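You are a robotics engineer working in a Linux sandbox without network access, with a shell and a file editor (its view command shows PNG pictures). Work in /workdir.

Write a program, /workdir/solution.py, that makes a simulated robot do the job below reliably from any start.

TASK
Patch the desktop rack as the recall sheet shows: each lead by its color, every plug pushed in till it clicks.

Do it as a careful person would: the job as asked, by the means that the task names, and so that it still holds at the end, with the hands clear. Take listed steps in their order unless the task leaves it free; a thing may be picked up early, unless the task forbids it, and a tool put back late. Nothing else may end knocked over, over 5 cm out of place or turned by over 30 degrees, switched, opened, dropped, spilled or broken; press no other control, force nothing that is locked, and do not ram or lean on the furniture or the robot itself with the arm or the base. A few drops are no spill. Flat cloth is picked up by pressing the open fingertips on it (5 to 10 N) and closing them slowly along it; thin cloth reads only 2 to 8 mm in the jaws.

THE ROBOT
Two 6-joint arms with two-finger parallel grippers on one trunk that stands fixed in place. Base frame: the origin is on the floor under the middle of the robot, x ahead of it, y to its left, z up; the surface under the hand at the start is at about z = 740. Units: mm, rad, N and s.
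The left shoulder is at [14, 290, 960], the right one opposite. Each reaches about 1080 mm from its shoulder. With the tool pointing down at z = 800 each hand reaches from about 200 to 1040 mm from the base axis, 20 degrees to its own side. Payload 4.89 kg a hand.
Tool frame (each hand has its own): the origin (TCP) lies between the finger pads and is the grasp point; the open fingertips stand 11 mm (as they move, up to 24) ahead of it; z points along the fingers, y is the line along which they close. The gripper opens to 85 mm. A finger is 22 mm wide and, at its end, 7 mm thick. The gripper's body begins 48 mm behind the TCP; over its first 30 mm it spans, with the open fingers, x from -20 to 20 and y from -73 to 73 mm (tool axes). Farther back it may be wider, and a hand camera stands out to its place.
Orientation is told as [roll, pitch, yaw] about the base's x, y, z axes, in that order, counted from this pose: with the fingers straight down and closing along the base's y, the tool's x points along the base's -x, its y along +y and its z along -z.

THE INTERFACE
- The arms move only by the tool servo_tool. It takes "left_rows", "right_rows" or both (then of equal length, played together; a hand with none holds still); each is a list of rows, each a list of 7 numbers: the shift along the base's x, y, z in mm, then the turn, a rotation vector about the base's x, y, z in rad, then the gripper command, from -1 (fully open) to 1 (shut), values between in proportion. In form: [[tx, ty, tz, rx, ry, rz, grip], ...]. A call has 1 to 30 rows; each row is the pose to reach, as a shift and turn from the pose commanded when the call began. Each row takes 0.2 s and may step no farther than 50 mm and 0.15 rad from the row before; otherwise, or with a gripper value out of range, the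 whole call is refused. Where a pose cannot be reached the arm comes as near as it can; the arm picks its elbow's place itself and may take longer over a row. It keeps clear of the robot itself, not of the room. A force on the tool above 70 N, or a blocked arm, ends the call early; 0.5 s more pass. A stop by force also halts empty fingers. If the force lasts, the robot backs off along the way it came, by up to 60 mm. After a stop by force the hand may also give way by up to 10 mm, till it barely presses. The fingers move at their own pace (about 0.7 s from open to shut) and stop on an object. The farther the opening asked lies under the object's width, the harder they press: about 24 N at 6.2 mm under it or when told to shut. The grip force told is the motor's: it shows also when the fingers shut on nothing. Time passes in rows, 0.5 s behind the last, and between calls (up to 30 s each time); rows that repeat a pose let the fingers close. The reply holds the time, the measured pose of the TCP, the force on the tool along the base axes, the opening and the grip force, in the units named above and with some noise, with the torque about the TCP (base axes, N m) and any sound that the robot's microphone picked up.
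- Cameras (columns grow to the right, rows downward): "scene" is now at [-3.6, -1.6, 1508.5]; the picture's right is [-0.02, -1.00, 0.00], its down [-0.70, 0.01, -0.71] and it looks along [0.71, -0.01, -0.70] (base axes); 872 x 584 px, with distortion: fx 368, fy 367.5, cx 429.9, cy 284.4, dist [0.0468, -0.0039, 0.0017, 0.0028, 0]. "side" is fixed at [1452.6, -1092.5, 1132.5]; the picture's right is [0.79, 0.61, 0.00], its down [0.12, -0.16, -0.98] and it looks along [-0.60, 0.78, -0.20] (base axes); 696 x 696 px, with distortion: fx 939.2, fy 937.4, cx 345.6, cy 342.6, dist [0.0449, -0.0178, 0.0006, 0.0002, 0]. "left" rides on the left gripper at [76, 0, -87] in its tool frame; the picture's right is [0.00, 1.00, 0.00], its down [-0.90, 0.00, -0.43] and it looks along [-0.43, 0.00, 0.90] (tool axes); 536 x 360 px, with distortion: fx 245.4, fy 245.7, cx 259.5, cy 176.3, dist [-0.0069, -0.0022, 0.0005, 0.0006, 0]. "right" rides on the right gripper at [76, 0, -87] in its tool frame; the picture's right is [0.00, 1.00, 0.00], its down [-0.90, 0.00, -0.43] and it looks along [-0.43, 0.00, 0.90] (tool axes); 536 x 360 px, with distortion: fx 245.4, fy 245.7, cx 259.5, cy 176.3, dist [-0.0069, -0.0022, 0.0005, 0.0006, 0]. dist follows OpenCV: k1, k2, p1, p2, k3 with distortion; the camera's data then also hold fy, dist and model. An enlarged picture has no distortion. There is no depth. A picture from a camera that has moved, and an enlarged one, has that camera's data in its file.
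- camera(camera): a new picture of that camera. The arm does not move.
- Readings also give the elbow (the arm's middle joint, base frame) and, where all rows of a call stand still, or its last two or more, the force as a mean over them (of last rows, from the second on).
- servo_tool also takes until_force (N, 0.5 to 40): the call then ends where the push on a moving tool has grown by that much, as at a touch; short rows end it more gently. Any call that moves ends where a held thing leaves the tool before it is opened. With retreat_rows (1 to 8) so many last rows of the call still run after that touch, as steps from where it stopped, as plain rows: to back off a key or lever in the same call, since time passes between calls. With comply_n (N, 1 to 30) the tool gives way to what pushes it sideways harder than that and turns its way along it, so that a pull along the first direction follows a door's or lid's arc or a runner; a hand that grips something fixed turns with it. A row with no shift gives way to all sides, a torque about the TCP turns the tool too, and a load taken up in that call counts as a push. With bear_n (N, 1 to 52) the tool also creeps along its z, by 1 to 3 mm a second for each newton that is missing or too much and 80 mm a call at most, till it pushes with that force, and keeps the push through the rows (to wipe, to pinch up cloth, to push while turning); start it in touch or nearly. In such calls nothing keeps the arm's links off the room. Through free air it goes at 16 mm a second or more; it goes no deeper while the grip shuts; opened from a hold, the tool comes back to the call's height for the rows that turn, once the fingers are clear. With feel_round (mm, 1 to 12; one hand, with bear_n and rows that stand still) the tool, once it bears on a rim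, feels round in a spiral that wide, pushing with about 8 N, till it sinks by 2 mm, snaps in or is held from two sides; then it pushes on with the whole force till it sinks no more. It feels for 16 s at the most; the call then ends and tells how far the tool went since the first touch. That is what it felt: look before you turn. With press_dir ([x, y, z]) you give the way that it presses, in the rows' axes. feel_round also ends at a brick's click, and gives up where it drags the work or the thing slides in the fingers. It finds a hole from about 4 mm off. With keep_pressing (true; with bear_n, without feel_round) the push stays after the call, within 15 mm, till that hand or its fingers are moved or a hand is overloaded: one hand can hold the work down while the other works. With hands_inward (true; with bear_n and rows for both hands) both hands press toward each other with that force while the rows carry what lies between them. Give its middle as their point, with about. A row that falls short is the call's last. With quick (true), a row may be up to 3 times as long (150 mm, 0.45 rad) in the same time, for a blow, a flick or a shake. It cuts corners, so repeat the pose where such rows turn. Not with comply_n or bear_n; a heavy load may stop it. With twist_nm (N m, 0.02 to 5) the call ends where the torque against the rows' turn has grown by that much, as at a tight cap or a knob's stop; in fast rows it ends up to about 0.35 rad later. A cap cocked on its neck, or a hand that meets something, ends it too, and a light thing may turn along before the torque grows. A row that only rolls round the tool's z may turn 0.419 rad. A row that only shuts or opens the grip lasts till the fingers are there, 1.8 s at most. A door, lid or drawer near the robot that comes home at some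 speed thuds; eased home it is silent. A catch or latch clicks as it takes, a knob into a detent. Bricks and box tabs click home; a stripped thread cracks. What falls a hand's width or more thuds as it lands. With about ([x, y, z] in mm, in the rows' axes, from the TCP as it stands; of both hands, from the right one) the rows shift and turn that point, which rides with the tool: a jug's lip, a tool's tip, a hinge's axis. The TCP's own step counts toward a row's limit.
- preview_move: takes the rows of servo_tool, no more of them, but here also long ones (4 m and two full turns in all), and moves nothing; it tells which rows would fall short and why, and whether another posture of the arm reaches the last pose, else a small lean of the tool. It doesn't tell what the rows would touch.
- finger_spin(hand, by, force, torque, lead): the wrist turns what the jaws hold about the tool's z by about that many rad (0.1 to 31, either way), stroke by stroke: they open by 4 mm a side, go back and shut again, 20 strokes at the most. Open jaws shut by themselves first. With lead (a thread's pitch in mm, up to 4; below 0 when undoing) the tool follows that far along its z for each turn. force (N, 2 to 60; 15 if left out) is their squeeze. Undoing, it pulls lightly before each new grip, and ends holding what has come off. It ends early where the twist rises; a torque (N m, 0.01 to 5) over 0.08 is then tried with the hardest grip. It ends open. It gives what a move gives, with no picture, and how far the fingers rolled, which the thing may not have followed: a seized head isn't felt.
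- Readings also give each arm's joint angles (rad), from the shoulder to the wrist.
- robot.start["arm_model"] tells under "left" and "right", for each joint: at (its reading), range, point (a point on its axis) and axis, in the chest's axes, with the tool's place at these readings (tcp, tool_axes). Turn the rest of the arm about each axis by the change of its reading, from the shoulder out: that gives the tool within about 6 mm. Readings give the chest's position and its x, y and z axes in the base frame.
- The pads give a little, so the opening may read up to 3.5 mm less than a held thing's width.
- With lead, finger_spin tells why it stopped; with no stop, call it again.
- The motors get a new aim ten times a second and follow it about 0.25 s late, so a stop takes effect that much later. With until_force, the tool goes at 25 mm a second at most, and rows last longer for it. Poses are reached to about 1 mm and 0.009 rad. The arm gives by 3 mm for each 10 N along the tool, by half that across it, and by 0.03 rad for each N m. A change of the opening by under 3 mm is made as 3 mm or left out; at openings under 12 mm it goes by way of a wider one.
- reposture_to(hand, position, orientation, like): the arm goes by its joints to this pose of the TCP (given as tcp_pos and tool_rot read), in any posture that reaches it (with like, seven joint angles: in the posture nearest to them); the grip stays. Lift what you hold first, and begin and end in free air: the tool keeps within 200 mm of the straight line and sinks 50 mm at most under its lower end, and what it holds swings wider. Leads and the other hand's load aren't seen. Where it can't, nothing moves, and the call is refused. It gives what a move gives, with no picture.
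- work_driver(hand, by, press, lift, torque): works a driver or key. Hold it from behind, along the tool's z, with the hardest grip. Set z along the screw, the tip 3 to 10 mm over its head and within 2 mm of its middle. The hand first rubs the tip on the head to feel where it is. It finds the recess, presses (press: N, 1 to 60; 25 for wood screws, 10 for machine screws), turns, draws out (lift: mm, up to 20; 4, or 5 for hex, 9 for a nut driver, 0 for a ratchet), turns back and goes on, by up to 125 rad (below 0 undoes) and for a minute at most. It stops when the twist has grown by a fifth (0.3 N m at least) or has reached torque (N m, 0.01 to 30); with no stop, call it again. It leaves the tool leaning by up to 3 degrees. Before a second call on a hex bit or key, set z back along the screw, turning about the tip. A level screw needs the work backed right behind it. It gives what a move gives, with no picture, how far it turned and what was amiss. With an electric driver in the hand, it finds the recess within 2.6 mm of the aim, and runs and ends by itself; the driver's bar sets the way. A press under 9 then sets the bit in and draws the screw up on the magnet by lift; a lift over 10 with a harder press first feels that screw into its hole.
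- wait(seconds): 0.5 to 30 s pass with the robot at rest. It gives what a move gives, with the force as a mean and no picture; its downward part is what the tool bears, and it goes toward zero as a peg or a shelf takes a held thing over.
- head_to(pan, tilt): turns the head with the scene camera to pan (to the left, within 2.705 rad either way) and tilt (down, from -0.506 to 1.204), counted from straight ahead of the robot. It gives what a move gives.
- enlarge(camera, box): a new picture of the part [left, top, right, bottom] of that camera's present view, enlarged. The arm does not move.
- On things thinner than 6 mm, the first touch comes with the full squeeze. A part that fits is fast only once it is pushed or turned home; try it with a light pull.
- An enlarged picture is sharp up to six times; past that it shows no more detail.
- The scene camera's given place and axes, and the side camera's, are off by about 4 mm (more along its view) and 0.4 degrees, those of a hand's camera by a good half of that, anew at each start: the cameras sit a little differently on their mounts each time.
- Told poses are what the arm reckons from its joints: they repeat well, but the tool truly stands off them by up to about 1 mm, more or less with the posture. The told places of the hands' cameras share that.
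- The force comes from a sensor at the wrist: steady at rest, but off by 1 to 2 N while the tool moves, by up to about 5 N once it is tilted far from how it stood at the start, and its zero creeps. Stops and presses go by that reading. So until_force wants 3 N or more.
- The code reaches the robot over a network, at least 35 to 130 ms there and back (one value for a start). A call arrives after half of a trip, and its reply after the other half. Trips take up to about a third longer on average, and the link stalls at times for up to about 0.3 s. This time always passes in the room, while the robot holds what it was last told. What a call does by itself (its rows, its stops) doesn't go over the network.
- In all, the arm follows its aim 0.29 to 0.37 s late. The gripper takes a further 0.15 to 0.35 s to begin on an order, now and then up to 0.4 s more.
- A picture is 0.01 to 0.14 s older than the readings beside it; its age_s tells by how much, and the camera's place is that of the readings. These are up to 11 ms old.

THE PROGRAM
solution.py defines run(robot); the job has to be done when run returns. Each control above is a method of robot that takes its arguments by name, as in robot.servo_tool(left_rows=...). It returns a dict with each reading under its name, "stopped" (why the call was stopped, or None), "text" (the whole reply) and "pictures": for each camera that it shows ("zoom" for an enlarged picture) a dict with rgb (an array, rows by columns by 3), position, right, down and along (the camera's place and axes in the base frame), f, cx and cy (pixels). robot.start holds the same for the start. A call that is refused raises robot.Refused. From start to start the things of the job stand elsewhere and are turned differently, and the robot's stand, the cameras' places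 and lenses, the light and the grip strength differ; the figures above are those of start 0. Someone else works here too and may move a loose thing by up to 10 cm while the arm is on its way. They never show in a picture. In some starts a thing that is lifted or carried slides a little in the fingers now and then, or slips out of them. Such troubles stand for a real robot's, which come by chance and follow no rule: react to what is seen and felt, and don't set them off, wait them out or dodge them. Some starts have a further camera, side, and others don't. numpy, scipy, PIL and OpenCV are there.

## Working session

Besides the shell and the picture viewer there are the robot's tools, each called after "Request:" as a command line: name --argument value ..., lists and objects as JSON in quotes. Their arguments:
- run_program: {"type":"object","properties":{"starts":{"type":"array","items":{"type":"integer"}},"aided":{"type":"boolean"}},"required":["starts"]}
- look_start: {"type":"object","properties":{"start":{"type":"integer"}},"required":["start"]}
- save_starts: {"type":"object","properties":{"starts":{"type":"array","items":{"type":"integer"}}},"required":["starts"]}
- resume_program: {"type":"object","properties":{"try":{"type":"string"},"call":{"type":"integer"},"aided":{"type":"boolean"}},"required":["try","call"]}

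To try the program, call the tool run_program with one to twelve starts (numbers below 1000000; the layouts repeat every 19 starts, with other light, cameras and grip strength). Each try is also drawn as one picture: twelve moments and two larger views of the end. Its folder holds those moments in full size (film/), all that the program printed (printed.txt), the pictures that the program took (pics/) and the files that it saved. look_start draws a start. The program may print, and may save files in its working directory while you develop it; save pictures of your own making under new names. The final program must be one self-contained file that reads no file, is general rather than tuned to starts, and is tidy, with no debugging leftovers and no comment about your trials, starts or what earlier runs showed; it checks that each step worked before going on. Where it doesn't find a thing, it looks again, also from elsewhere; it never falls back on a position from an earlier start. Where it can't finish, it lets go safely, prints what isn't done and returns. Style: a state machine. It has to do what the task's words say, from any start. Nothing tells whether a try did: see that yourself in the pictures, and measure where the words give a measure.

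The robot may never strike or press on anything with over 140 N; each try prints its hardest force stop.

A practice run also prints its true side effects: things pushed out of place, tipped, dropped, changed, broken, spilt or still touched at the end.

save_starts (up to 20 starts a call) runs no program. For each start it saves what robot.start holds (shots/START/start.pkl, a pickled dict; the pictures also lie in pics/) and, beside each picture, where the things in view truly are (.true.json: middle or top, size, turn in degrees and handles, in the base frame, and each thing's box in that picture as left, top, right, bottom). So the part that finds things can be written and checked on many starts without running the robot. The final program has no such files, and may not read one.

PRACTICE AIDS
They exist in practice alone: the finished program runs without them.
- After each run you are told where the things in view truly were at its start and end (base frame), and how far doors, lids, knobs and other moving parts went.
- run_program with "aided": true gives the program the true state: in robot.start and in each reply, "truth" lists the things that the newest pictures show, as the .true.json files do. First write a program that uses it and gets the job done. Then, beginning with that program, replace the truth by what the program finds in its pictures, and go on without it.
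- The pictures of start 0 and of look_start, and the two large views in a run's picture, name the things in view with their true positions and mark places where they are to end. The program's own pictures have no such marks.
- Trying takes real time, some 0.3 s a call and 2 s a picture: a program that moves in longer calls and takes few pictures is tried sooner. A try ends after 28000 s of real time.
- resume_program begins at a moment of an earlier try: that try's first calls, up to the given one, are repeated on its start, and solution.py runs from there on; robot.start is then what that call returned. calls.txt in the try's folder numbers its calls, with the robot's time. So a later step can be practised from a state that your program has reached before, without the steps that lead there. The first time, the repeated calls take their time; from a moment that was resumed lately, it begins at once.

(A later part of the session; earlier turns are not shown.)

```bash
cd /workdir && cat src/g_job.py
```

```text
# ---------------------------------------------------------------- the job

HIGH = 1130.0
LOOKOUTS = [(740, 40), (740, 210), (620, 40), (840, 40), (700, 330)]
SEARCH_PLACES = [(70, -290), (70, 290), (130, -120), (130, 120), (110, 0), (140, -330), (140, 330), (0, -420), (0, 420)]
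HOLD_DOWN = 30.0
MAX_MISSES = 2
MAX_ATTEMPTS = 7
MAX_SETBACKS = 25


class State(Enum):
    FIND_RACK = auto()
    READ_SHEET = auto()
    FIND_LEADS = auto()
    CHOOSE = auto()
    FIND_PLUG = auto()
    PICK = auto()
    HAND_OVER = auto()
    LAY_DOWN = auto()
    AIM = auto()
    STEADY = auto()
    INSERT = auto()
    ADVANCE = auto()
    PUSH = auto()
    REGRIP = auto()
    VERIFY = auto()
    RECOVER = auto()
    FINISH = auto()
    DONE = auto()


class Job:
    """The state machine: each state is the method of its name, which returns the next state."""

    def __init__(self, robot):
        self.link = Link(robot)
        self.hands = {name: Hand(self.link, name) for name in HANDS}
        self.hands["left"].partner, self.hands["right"].partner = self.hands["right"], self.hands["left"]
        self.desk = Desk()
        self.rack_lost = False
        self.wiring = None
        self.last_seen = {colour: [] for colour in LEAD_COLOURS}
        self.phantoms = []
        self.order = []
        self.clicked = set()
        self.attempts = np.zeros(len(JACK_Y), int)
        self.setbacks = self.misses = self.clicks_before = 0
        self.colour = self.jack = self.plug = self.plan = self.grip = None
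        self.pressing = self.free = None

    def run(self, state=State.FIND_RACK):
        while state is not State.DONE:
            SNAP(self, state)  #D
            try:
                state = getattr(self, state.name.lower())()
            except (Setback, self.link.robot.Refused) as trouble:
                print(f"{state.name}: {trouble}")
                self.setbacks += 1
                state = State.RECOVER if self.setbacks <= MAX_SETBACKS + 2 else State.FINISH

    # ------------------------------------------------------------ getting to know the desk

    def find_rack(self):
        """Look for the rack from high up with the hands that hold nothing."""
        empty = [hand for hand in self.hands.values() if hand.held is None]
        for hand in empty:
            self.park(hand)
        for (x, aside), hand in itertools.product(LOOKOUTS, reversed(empty)):
            lookout = within_reach(hand, Pose(np.array([x, hand.side * aside, HIGH]), DOWN))
            if len(empty) < 2 and Room(hand, self.desk).at(lookout) < 20:
                continue
            self.go_high(hand, lookout)
            rack = rack_in(hand.look())
            if rack is None or len(empty) < 2:
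                self.park(hand)
            if rack is not None:
                self.desk.rack, self.rack_lost = rack, False
                return self.with_plug() if len(empty) < 2 else State.CHOOSE if self.order else State.READ_SHEET
        if len(empty) < 2:
            self.set_down(self.grip.hand)
            return State.FIND_RACK
        print("The rack is not to be found.")
        return State.FINISH

    def read_sheet(self):
        rack = self.desk.rack
        for hand, pose in self.sheet_views():
            self.park(hand.partner)
            hand.follow([pose], step=45.0)
            picture = hand.look()
            sheet, match = SHEET_BAND.find(picture, rack.p[0] + np.arange(-260.0, -40.0, 6),
                                           rack.p[1] + np.arange(-150.0, 150.0, 6))
            if match > 0.25:
                picture = hand.look(sheet.to_world(SHEET_BAND.outline.points))
                sheet, share = SHEET_BAND.fit(picture, sheet, (12, 6, 3, 1.5))
                self.wiring = read_wiring(picture, sheet) if share > 0.5 else None
                D('sheet', RK(sheet), match, share, self.wiring)  #D
            if self.wiring:
                self.desk.sheet = sheet
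                return State.FIND_LEADS
        print("The recall sheet cannot be read.")
        return State.FINISH

    def sheet_views(self):
        """Poses above the sheet's top from which a camera, tilted back, sees its face; the best first."""
        expected = self.desk.rack.shifted(-85 * self.desk.rack.R[:, 0])
        dots = expected.to_world(SHEET_DOTS * [1, 1.2, 1])
        normal = expected.carrying(SHEET_BAND.plane).R[:, 2]
        views = []
        for hand, ahead in itertools.product(self.hands.values(), (120, 80, 40, 0, -40)):
            options = []
            for aside, back, roll in itertools.product((0, 70, 140, 210), (0.0, 0.2, 0.4), (0.0, 0.3)):
                place = np.array([expected.p[0] + ahead, expected.p[1] + hand.side * aside, 1085.0])
                pose = Pose(place, turn(-hand.side * roll * X) @ turn(back * Y) @ DOWN)
                lens = hand.view_from(pose)
                pixels, rays = lens.project(dots), lens.camera.p - dots
                if (hand.arm.posture(pose)[0] > 15 and np.all(pixels > 25)
                        and np.all(pixels < [lens.size[0] - 25, lens.size[1] / 2])):
                    options.append(((rays @ normal / np.linalg.norm(rays, axis=1) ** 2).min(), hand, pose))
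            views += sorted(options, key=lambda view: -view[0])[:1]
        return [view[1:] for view in sorted(views, key=lambda view: -view[0])[:5]]

    def find_leads(self):
        """Look beside both ends of the rack. Leads nearer to it go first, so that none is dragged over another."""
        rack = self.desk.rack
        for hand in sorted(self.hands.values(), key=lambda hand: -hand.pose.p[0]):
            place = rack.to_world([20, hand.side * 310, 0])
            _, picture = self.overlook(place)
            picture.cover(self.desk.rack_corners())
            tray = find_tray(picture, self.desk.rack, hand.side)
            self.desk.trays += [tray] if tray else []
            D('tray', tray and (rack.to_local(tray.p), tray.score))  #D
            for colour in LEAD_COLOURS:
                plugs = self.sure_plugs(self.sightings_in(picture, colour, place))
                self.last_seen[colour] = max(self.last_seen[colour], plugs, key=len)
        sides = {colour: rack.to_local(plugs[0].p)[1] for colour, plugs in self.last_seen.items() if plugs}
        for colour in sorted(self.wiring, key=lambda colour: abs(sides.get(colour, np.inf))):
            jacks = sorted(self.wiring[colour], key=lambda jack: abs(JACK_Y[jack] - sides.get(colour, 0)))
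            self.order += [(colour, jack) for jack in jacks]
            self.desk.sag[jacks[1]] = SAG * (np.ptp(JACK_Y[jacks]) > 150)
        D('order', self.order, RK(self.desk.rack))  #D
        return State.CHOOSE

    # ------------------------------------------------------------ one plug after the other

    def choose(self):
        for self.colour, self.jack in self.order:
            if self.jack not in self.clicked and self.attempts[self.jack] < MAX_ATTEMPTS:
                self.attempts[self.jack] += 1
                self.misses = 0
                return State.REGRIP if self.jack in self.desk.seated else State.FIND_PLUG
        return State.VERIFY

    def find_plug(self):
        """Look where the plug should be, then all round the rack. Doubtful sightings come last."""
        rack = self.desk.rack
        before_jack = self.desk.jack(self.jack, 60).p
        places = [rack.to_world([x, y, 0]) for x, y in SEARCH_PLACES]
        seen = [plug.p for plug in self.last_seen[self.colour]]
        places.sort(key=lambda place: np.linalg.norm(place - (seen or [before_jack])[0]))
        doubtful = []
        for place in [0.7 * place + 0.3 * before_jack for place in seen[:1]] + places:
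            sightings = self.sightings_in(self.overlook(place)[1], self.colour, place)
            sure = self.sure_plugs(sightings)
            if self.settle_on(sure):
                self.last_seen[self.colour] = sure
                return State.PICK
            doubtful += [sighting for sighting in sightings if sighting.sureness <= SURE]
        doubtful.sort(key=lambda sighting: -sighting.sureness)
        if self.settle_on([sighting.plug for sighting in doubtful[:8]]):
            return State.PICK
        raise Setback(f"no loose {self.colour} plug is to be seen where a hand can take it")

    def settle_on(self, plugs):
        """Go for the first of these plugs that a hand can take; False if there is none."""
        for self.plug in plugs:
            self.plan = self.make_plan(self.plug)
            if self.plan:
                return True
        return False

    def make_plan(self, plug):
        """How to bring the plug into its jack, or else just to a better place; None if no hand can take it."""
        plan = plan_for(self.hands, self.desk, plug, self.jack)
        if plan is None or plan.first.cost > 9:
            grip = any_grip(self.hands, self.desk, plug)
            if grip and (plan is None or grip.cost + 6 < plan.first.cost):
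                plan = Plan(grip, None, np.inf)
        D('plan', PL(plug), *[(g.hand.name, HL(g.held), round(np.degrees(g.roll)), round(float(g.cost), 1)) for g in (plan.first, plan.second) if g] if plan else [], plan and plan.cost)  #D
        return plan

    def pick(self):
        for _ in range(3):
            earlier = self.plan.first
            self.plug = self.look_closely(earlier, self.plug)
            self.plan = self.make_plan(self.plug)
            if self.plan is None:
                raise Setback(f"no hand can take the {self.colour} plug where it lies")
            grip = self.plan.first
            if grip.hand is earlier.hand and grip.held.axis[0] * earlier.held.axis[0] > 0:
                break
        hand, pose, away = grip.hand, grip.pose(self.plug), grip.away(self.plug)
        self.park(hand.partner)
        hand.open_to(grip.opening)
        travel(hand, self.desk, pose.shifted(13 * away), step=12.0)
        hand.settle(pose.shifted(13 * away), within=0.6)
        free = hand.rest()
        touched = hand.shift(-15.5 * away, step=1.3, until_force=4.0)
        D('down', bool(touched), (hand.pose.p - pose.p), 'tips z', hand.pose.to_world(footprint(20))[:, 2].min(), 'rim', self.desk.rim_distance(hand.pose.to_world(footprint(grip.opening))))  #D
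        if touched:
            hand.ease(free)
            hand.shift(0.4 * away)
        self.desk.failed_grips.append(self.plug.at(grip.along))
        self.close_on(grip, self.plug)
        self.desk.failed_grips.pop()
        others = [plug for plug in self.last_seen[self.colour] if np.linalg.norm(plug.p - self.plug.p) > 12]
        self.last_seen[self.colour] = others or [self.plug]
        if self.lies_under_others(self.plug):
            self.carry_through(hand, [within_reach(hand, hand.pose.shifted(5 * away + back * self.plug.axis))
                                      for back in (0, 35)])
        self.carry_through(hand, [hand.pose.shifted(28 * away)])
        return self.with_plug()

    def lies_under_others(self, plug):
        spine = plug.at(np.array([-PIN, 0.0, BARREL]))
        return abs(self.desk.rack.to_local(plug.p)[1]) < RACK_END - 20 and self.desk.seated_distance(spine) < 50

    def with_plug(self):
        """What comes next for the plug in the hand."""
        if self.plan.cost == np.inf or (self.misses > MAX_MISSES and self.better_place()):
            return State.LAY_DOWN
        return State.HAND_OVER if self.plan.second and self.grip.hand is self.plan.first.hand else State.AIM

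    def look_closely(self, grip, plug):
        """The lying plug, seen anew from just above it; the fingers stand past its end if there is room."""
        hand, pose = grip.hand, grip.pose(plug)
        self.park(hand.partner)
        hand.open_to(grip.opening + 8)
        past = (plug.at(38.0 if grip.held.axis[0] < 0 else -26.0) - pose.p) @ plug.axis * plug.axis
        views = [within_reach(hand, pose.shifted(part * past + 42 * grip.away(plug))) for part in (1, 0.7, 0.4, 0)]
        room = Room(hand, self.desk)
        self.phantoms.append(plug.p)
        travel(hand, self.desk, max(views, key=lambda view: min(room.at(view), 6.0)))
        picture = hand.look(np.vstack([plug.at(np.array([-42, 54])) + 20 * side for side in (X, -X, Y, -Y)]))
        sightings = self.sightings_in(picture, self.colour, plug.at(16.0), span=22, enough=0.58, guesses=[plug])
        self.desk.trays = [fit_tray(picture, tray) for tray in self.desk.trays]
        if not sightings:
            raise Setback(f"the {self.colour} plug is not where it was seen")
        self.phantoms.pop()
        return min((sighting.plug for sighting in sightings), key=lambda found: np.linalg.norm(found.p - plug.p))

    def close_on(self, grip, plug):
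        hand = grip.hand
        hand.grasp()
        D('closed', hand.width, hand.link.readings[hand.name + '_grasp_force'])  #D
        if not grip.thickness - 0.7 < hand.width < grip.opening - CLEARANCE + 2:
            hand.open_to(grip.opening)
            hand.shift(30 * grip.away(plug))
            raise Setback("the jaws did not close on the plug")
        held = plug.into(hand.pose)
        hand.held, self.grip = Plug(held.p * [1, 0, 1], unit(held.axis * [1, 0, 1])), grip

    def hand_over(self):
        giver, taker = self.grip.hand, self.plan.second.hand
        place = meeting(self.grip, self.plan.second, self.desk, self.jack)
        self.carry(giver, place.giver.pose(place.plug))
        grip, plug = place.taker, giver.held.out_of(giver.pose)
        taker.open_to(grip.opening + 8)
        travel(taker, self.desk, within_reach(taker, grip.pose(plug).shifted(45 * grip.away(plug) + 8 * plug.axis)))
        picture = taker.look(plug.at(np.array([-25, 65])))
        giver.cover_in(picture)
        plug, share = fit_plug([picture], self.colour, plug, grip.away(plug), (2, 2, 0.7, 0.05, 0.02), (6, 3, 1.5))
        D('offered', PL(plug), HL(plug.into(giver.pose)), 'was', HL(giver.held), share)  #D
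        if share < 0.5:
            raise Setback("the offered plug is not made out")
        pose, away = grip.pose(plug), grip.away(plug)
        taker.follow([pose.shifted(16 * away)], step=12.0)
        taker.settle(pose.shifted(16 * away), within=0.6)
        if taker.shift(-16 * away, step=3.0, until_force=5.0):
            taker.shift(40 * away)
            raise Setback("the taking hand met something")
        taker.settle(pose, within=0.6)
        self.close_on(grip, plug)
        self.let_go(giver, place.giver.away(plug), 20.0)
        self.park(giver)
        return State.AIM

    def lay_down(self):
        """Lay the plug where it can be taken better."""
        hand, plug = self.grip.hand, self.better_place()
        D('put down', plug and PL(plug))  #D
        if plug is not None:
            self.carry(hand, within_reach(hand, holding_pose(plug, hand.held, 0.0).shifted(20 * Z)))
        self.set_down(hand)
        return State.FIND_RACK if self.misses else State.CHOOSE

    def better_place(self):
        mate = next((jack for jack in self.wiring[self.colour] if jack in self.desk.seated), None)
< truncated lines 300-343 >
...a plug goes home."""
        hand, press = self.grip.hand.partner, holding_down(self.grip, self.desk, self.jack)
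        if press is None:
            raise Setback("the other hand cannot hold the rack")
        hand.open_to(0.0)
        travel(hand, self.desk, press.pose.shifted(14 * Z), step=40.0)
        free, self.pressing, self.clicks_before = hand.force, hand, self.link.clicks
        hand.play([hand.pose] * 12, bear_n=HOLD_DOWN, press_dir=[0, 0, -1], keep_pressing=True)
        D('press', self.desk.rack.to_local(press.pose.p), 'at', hand.pose.p - press.pose.p, hand.force - free, press.cost)  #D
        if (hand.force - free)[2] < HOLD_DOWN / 2 or abs(hand.pose.p[2] - press.pose.p[2]) > 7:
            raise Setback("the other hand does not bear on the rack")
        return State.PUSH if self.jack in self.desk.seated else State.INSERT

    def insert(self):
        """Bring the pin into the mouth of the jack, feeling round for it if it meets the rim."""
        hand, out = self.grip.hand, self.desk.rack.R[:, 0]
        ready, tip = self.grip.pose(self.desk.jack(self.jack, READY_GAP)).shifted(-0.7 * Z), hand.held.at(-PIN)
        self.aimed = ready  #D
        ready = ready.shifted(TEST_OFFSET(self))  #D
        self.carry_through(hand, [ready.shifted(25 * Z + out), ready])
        hand.settle(ready, tip)
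        self.free = hand.rest()
        hand.shift(-13.5 * out, step=1.5, until_force=8.0)
        D('probe', *STATUS(self))  #D
        self.check_hold(hand)
        if self.depth() < 6.5:
            hand.play([hand.pose] * 4, bear_n=9.0, feel_round=3.0, press_dir=[*map(float, -out)])
            D('felt', *STATUS(self))  #D
            self.check_hold(hand)
        if self.depth() < 6.5:
            raise Setback(f"the pin has not found jack {self.jack + 1}")
        return State.ADVANCE

    def advance(self):
        """Ease the pin past the jack's first contact, which catches it when it stands askew."""
        hand, out = self.grip.hand, self.desk.rack.R[:, 0]
        nudges, caught = [0.0, -0.9, -0.9, -0.9, 3.6], None
        while self.depth() < (15.5 if caught else 13.5):
            if not nudges:
                raise Setback(f"the pin is caught in the mouth of jack {self.jack + 1}")
            push = hand.rest() - self.free
            centred = hand.pose.shifted(0.25 * (push - (push @ out) * out) + nudges.pop(0) * Z)
            caught = hand.follow([centred.shifted((self.depth() - depth) * out) for depth in (7.0, 17.5)],
                                 step=1.5, until_force=11.0)
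            D('advance', bool(caught), 'from', push, *STATUS(self))  #D
            self.check_hold(hand)
        self.desk.seated[self.jack] = self.colour
        return State.PUSH

    def push(self):
        """Push until the plug clicks, or as far as the hand may, and take both hands away."""
        hand, out = self.grip.hand, self.desk.rack.R[:, 0]
        stroke = -(min(PIN - self.depth(), self.room_ahead(hand)) + 7.0) * out - 0.8 * Z
        for _ in range(4):
            stopped = hand.play([hand.pose.shifted(part * stroke) for part in (0.33, 0.67, 1.0, 1.0, 1.0)])["stopped"]
            D('push', *STATUS(self), 'click', self.link.clicks - self.clicks_before, 'room', self.room_ahead(hand), 'w', hand.width)  #D
            if self.link.clicks > self.clicks_before:
                self.clicked.add(self.jack)
            if self.jack in self.clicked or stopped or (hand.force - self.free) @ out > 24 or not self.room_ahead(hand):
                break
            stroke = -3.0 * out
        hand.ease(self.free)
        self.leave_plug(hand)
        self.lift_off()
        return State.CHOOSE

    def regrip(self):
        """Take a plug that stands in its jack short of home from behind."""
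        gap = self.measure_gap(self.colour, self.jack)
        if gap is None:
            del self.desk.seated[self.jack]
            return State.CHOOSE
        if gap < 0.0 and self.attempts[self.jack] > 2:
            self.clicked.add(self.jack)
            return State.CHOOSE
        desk = self.others_seated()
        grip = from_behind(self.hands, desk, self.jack) or cheapest(
            taking_over(hand, desk, self.jack) for hand in self.hands.values())
        if grip is None:
            raise Setback(f"no hand reaches jack {self.jack + 1}")
        hand, plug = grip.hand, self.desk.jack(self.jack, gap)
        pose, away = grip.pose(plug), grip.away(plug)
        D('regrip', hand.name, HL(grip.held), np.degrees(grip.roll), grip.cost)  #D
        self.park(hand.partner)
        hand.open_to(grip.opening + 3)
        travel(hand, self.desk, within_reach(hand, pose.shifted(25 * away)), step=15.0)
        hand.settle(pose.shifted(16 * away), within=0.6)
        if hand.shift(-16 * away, step=3.0, until_force=5.0):
            hand.shift(30 * away)
            raise Setback("the hand met something beside the plug")
        hand.settle(pose, within=0.6)
        self.free = hand.rest()
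        self.close_on(grip, plug)
        return State.STEADY

    def depth(self):
        """How deep the held plug's pin is in the jack."""
        hand, home = self.grip.hand, self.desk.jack(self.jack)
        return PIN - (hand.held.out_of(hand.pose).p - home.p) @ home.axis

    def room_ahead(self, hand):
        """How far the gripper can go toward the rack before it touches it."""
        points, out = hand.pose.to_world(gripper_points(round(hand.width))), self.desk.rack.R[:, 0]
        return next((way for way in range(40) if self.desk.rack_distance(points - way * out).min() < 0), 40)

    # ------------------------------------------------------------ the end, and trouble

    def verify(self):
        """See that every plug that has clicked is still home."""
        for self.colour, self.jack in sorted(self.order, key=lambda item: item[1]):
            if self.jack in self.clicked:
                gap = self.measure_gap(self.colour, self.jack)
                if gap is None or gap > 2.0:
                    self.clicked.discard(self.jack)
                    return State.CHOOSE
        return State.FINISH

    def recover(self):
        """Come clear of the rack. A plug that is still in the hand is tried again; else look anew."""
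        self.misses += 1
        for hand in self.hands.values():
            if hand.width < 3.0:
                hand.held = None
            elif hand.held is not None:
                (self.leave_plug if self.jack in self.desk.seated else self.back_out)(hand)
        self.lift_off()
        hand = self.grip and self.grip.hand
        if hand and hand.held is not None:
            if self.misses <= 2 * MAX_MISSES + 1 and self.setbacks < MAX_SETBACKS:
                self.park(hand.partner)
                return State.FIND_RACK if self.rack_lost else self.with_plug()
            self.set_down(hand)
        return State.FIND_RACK if self.setbacks < MAX_SETBACKS else State.FINISH

    def finish(self):
        missing = [f"{colour} in jack {jack + 1}" for colour, jack in self.order if jack not in self.clicked]
        if missing or not self.order:
            print("Not done:", ", ".join(missing) or "no lead is patched")
        else:
            print("All plugs have clicked in as the sheet shows.")
        for hand in self.hands.values():
            try:
                if hand.held is not None:
                    self.set_down(hand)
                self.park(hand)
            except (Setback, self.link.robot.Refused) as trouble:
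                print(f"The {hand.name} hand is not parked: {trouble}")
        return State.DONE

    # ------------------------------------------------------------ looking

    def overlook(self, place):
        """Look down on a place with the nearer hand; returns the hand and its picture."""
        options = []
        for hand, height, back in itertools.product(self.hands.values(), (900.0, 950.0, 1010.0), (0, 50, 100)):
            pose = within_reach(hand, Pose(np.array([place[0] + 45 - back, place[1], height]), DOWN))
            row = hand.view_from(pose).project([*place[:2], DESK_Z])[1]
            cost = (strain(hand, self.desk, pose, 85) / 4 + (height - 900) / 100 + back / 60 + max(0, 55 - row) / 15
                    + abs(place[1] - hand.arm.base[1]) / 200 - 3 * pose.R[2, 2])
            options.append((cost, hand, pose))
        _, hand, pose = min(options, key=lambda option: option[0])
        self.park(hand.partner)
        hand.opening = 85.0 if self.desk.rack_distance(hand.pose.p) > 120 else hand.opening
        travel(hand, self.desk, pose, step=40.0)
        hand.open_to(85.0)
        if not hand.calibrated:
            hand.calibrate()
        picture = hand.look()
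        self.track_rack(picture)
        return hand, picture

    def track_rack(self, picture):
        """Take the rack's place from a picture, if it shows enough of it."""
        shown = picture.shows(picture.project(self.desk.rack.to_world(RACK_BAND.outline.points))).mean()
        if shown > 0.1:
            rack, share = RACK_BAND.fit(picture, self.desk.rack, (8, 4, 2, 1, 0.7))
            D('track', RK(rack), 'shown', shown, 'share', share)  #D
            self.rack_lost = share < 0.6
            if self.rack_lost:
                raise Setback("the rack is not where it was")
            self.desk.rack = rack

    def sightings_in(self, picture, colour, place, span=230, enough=0.66, guesses=()):
        """The loose plugs of that colour round a place, the surest first."""
        picture.cover(self.desk.rack_corners())
        for jack in self.desk.seated:
            corners = list(itertools.product((0, 58), (-8, 8), (-8, 8)))
            picture.cover(Pose(self.desk.jack(jack).p, self.desk.rack.R).to_world(corners))
        sightings = []
        for rough in spot_plugs(picture, colour, place, span)[:4] + [Sighting(plug, 0.0) for plug in guesses]:
            plug, share = fit_plug([picture], colour, rough.plug, Z, (3, 3, 2, 0.1, 0.06), (4, 2, 1))
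            if share > 0.5 or span < 50: D('  spot', colour, PL(plug), rough.sureness / 0.4, share)  #D
            middle, level = plug.at(16.0), unit(plug.axis * [1, 1, 0])
            if share > enough and all(np.linalg.norm(middle - other.plug.at(16.0)) > 14 for other in sightings):
                doubts = sum(np.linalg.norm(plug.p - phantom) < 20 for phantom in self.phantoms)
                plug = plug if abs(plug.axis[2]) > 0.1 else Plug(middle - 16 * level, level)
                sightings.append(Sighting(plug, rough.sureness + share - 0.15 * doubts))
        return sorted(sightings, key=lambda sighting: -sighting.sureness)

    def sure_plugs(self, sightings):
        """The plugs that are beyond doubt, the one nearer to the rack's middle first."""
        plugs = [sighting.plug for sighting in sightings if sighting.sureness > SURE]
        return sorted(plugs[:2], key=lambda plug: abs(self.desk.rack.to_local(plug.p)[1]))

    def measure_gap(self, colour, jack):
        """How far the plug stands out of the jack, seen from here or else from above; None if there is none."""
        home = self.desk.jack(jack)
        span = home.at(np.array([0, 75]))
        near = [hand for hand in self.hands.values() if np.linalg.norm(hand.pose.p - home.p - 110 * Z) < 110]
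        for aside in ([None] if near else []) + [0, -60, 60]:
            hand = near[0] if aside is None else self.overlook(home.p + aside * Y)[0]
            gap = gap_at(hand.look(np.vstack([span + 30 * Y, span - 30 * Y])), self.desk, jack, colour)
            D('gap', jack, gap)  #D
            if gap is not None:
                return gap
        return None

    def others_seated(self):
        return replace(self.desk, seated={jack: paint for jack, paint in self.desk.seated.items() if jack != self.jack})

    # ------------------------------------------------------------ moving

    def park(self, hand):
        """Out of the way: high up and beside the robot."""
        self.go_high(hand, Pose(np.array([560.0, hand.side * 480, HIGH]), DOWN))

    def go_high(self, hand, goal):
        """Go to a pose high above the desk. As long as the things on it are not known, rise first."""
        if np.linalg.norm(hand.pose.p - goal.p) < 10:
            return
        if self.desk.sheet is None:
            hand.follow([Pose(np.array([*hand.pose.p[:2], HIGH]), hand.pose.R), goal], step=45.0)
        else:
            travel(hand, self.desk, goal, step=45.0)

    def check_hold(self, hand):
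        if hand.width < 3.0:
            self.last_seen[self.colour], hand.held = [hand.held.out_of(hand.pose)], None
            raise Setback("the plug has slipped out of the jaws")

    def carry_through(self, hand, corners):
        stopped = hand.follow(corners, step=10.0, until_force=12.0)
        self.check_hold(hand)
        if stopped:
            raise Setback("the lead or the hand is caught")

    def carry(self, hand, goal):
        """Bring the held plug round the front of the rack, so that its cable stays clear of the corner."""
        rack = self.desk.rack
        ends = [(rack.to_local(hand.held.out_of(pose).p), pose) for pose in (hand.pose, goal)]
        (beside, rear), (before, front) = sorted(ends, key=lambda end: -abs(end[0][1]))
        if beside[0] < before[0] - 15 and abs(beside[1]) > RACK_END:
            ahead = rear.shifted(rack.R @ [before[0] - beside[0], 0, (before[2] - beside[2]) / 2])
            corner = within_reach(hand, Pose(ahead.p, rear.toward(front, 0.3).R))
            if Room(hand, self.desk).at(corner) > 8:
                self.carry_through(hand, Room(hand, self.desk).way_to(corner))
        self.carry_through(hand, Room(hand, self.desk).way_to(goal, margin=8.0))

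    def let_go(self, hand, away, opening):
        hand.open_to(opening)
        hand.held = None
        hand.follow([within_reach(hand, hand.pose.shifted(45 * away))], step=12.0)

    def leave_plug(self, hand):
        plug = self.desk.jack(self.jack)
        self.let_go(hand, unit(self.grip.away(plug) + 0.15 * plug.axis), self.grip.opening)

    def back_out(self, hand):
        """Draw a held plug that touches the rack's face, or is in a jack, clear of it."""
        rack, tip = self.desk.rack, hand.held.out_of(hand.pose).at(-PIN)
        if self.desk.rack_distance(tip) < 4 and rack.to_local(tip)[0] > 0:
            hand.shift((RACK_FRONT + 7 - rack.to_local(tip)[0]) * rack.R[:, 0], step=5.0)

    def lift_off(self):
        """Take the hand that holds the rack down away."""
        hand, self.pressing = self.pressing, None
        if hand is not None:
            hand.shift(30 * Z)
            self.park(hand)

    def set_down(self, hand):
        """Lower the held plug until it rests, and let go."""
        hand.shift((DESK_Z + 3 - hand.held.out_of(hand.pose).p[2]) * Z, step=2.0, until_force=4.0)
        self.last_seen[self.colour] = [hand.held.out_of(hand.pose)]
        self.let_go(hand, Z, 22.0)


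def run(robot):
    Job(robot).run()
```

```bash
cd /workdir && sed -n 296,346p src/g_job.py; cat build.py; cat x_test.py; cat fresh.py
```

```text
        return State.FIND_RACK if self.misses else State.CHOOSE

    def better_place(self):
        mate = next((jack for jack in self.wiring[self.colour] if jack in self.desk.seated), None)
        loose = [plug for colour, plugs in self.last_seen.items() for plug in plugs
                 if colour not in self.desk.seated.values()]
        return resting_place(self.hands, self.grip.hand, self.desk, self.jack, mate, loose)

    def aim(self):
        """From above the jack, measure the rack and the held plug with the same camera."""
        hand = self.grip.hand
        for _ in range(2):
            grip = insertion(hand, self.desk, hand.held, self.jack, last_gap=12.0) or self.grip
            ready = grip.pose(self.desk.jack(self.jack, READY_GAP + 2))
            self.carry(hand, within_reach(hand, ready.shifted((LOOK_HEIGHT + 10 * self.misses) * Z)))
            before = self.desk.jack(self.jack).p
            self.track_rack(hand.look())
            self.measure_held(hand)
            if np.linalg.norm(self.desk.jack(self.jack).p - before) < 6:
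                break
        self.grip = (insertion(hand, self.desk, hand.held, self.jack)
                     or insertion(hand, self.desk, hand.held, self.jack, last_gap=12.0))
        self.desk.sag[self.jack] += SAG * (self.grip is None)
        if self.grip is None or self.grip.depth < 1.0:
            self.grip = grip
            return State.LAY_DOWN
        D('insertion roll', np.degrees(self.grip.roll), self.grip.cost)  #D
        return State.STEADY

    def measure_held(self, hand):
        guess, up = hand.held.out_of(hand.pose), -hand.pose.R[:, 2]
        picture = hand.look(guess.at(np.array([-PIN - 10, PLUG_REAR + 8])), bare=True)
        best, most = None, 0.0
        for slide, pitch in itertools.product((0, -6, 6, -12, 12), (0, -0.2, 0.2)):
            swing = turn(pitch * hand.pose.R[:, 1])
            start = Plug(guess.at(20.0) + (slide - 20) * swing @ guess.axis, swing @ guess.axis)
            plug, share = fit_plug([picture], self.colour, start, up, (3, 0.5, 1.5, 0.015, 0.04), (4, 2, 1))
            if share > most:
                best, most = plug, share
            if most > 0.72:
                break
        D('held', HL(best.into(hand.pose)), 'was', HL(hand.held), most)  #D
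        if most < 0.55:
            raise Setback("the plug in the hand is not made out")
        hand.held = best.into(hand.pose)

    def steady(self):
        """Hold the rack down with the other hand, as it slides more easily than a plug goes home."""
        hand, press = self.grip.hand.partner, holding_down(self.grip, self.desk, self.jack)
        if press is None:
            raise Setback("the other hand cannot hold the rack")
import sys,glob
final='--final' in sys.argv
parts=sorted(glob.glob('/workdir/src/[a-y]_*.py'))
src='\n\n'.join(open(f).read().strip('\n')+'\n' for f in parts)
if final:
    src='\n'.join(l for l in src.split('\n') if not l.rstrip().endswith('#D'))
else:
    for extra in ['/workdir/debug.py']+[a for a in sys.argv[1:] if a.endswith('.py')]:
        src+='\n\n'+open(extra).read()
open('/workdir/solution.py','w').write(src)
compile(src,'solution.py','exec')
print(len(src.split('\n')),'lines')
MAX_SETBACKS=10
import sys,random,glob,re
used={int(re.search(r'start(\d+)',r)[1]) for r in glob.glob('/workdir/runs/*start*')}
out=[]
for lay in map(int,sys.argv[1:]):
    while True:
        n=19*random.randrange(10,52000)+lay
        if n not in used: break
    out.append(n)
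print(out)
```

```bash
cd /workdir && python3 build.py x_test.py && python3 -c "import ast;ast.parse(open('solution.py').read())" && wc solution.py && python3 fresh.py 0 1 2 3 4 5 8 10 12 14 17 18
```

```text
1887 lines
 1886 10312 90865 solution.py
[442909, 599565, 190648, 174233, 584159, 711992, 48990, 242849, 173444, 151691, 124486, 581380]
```

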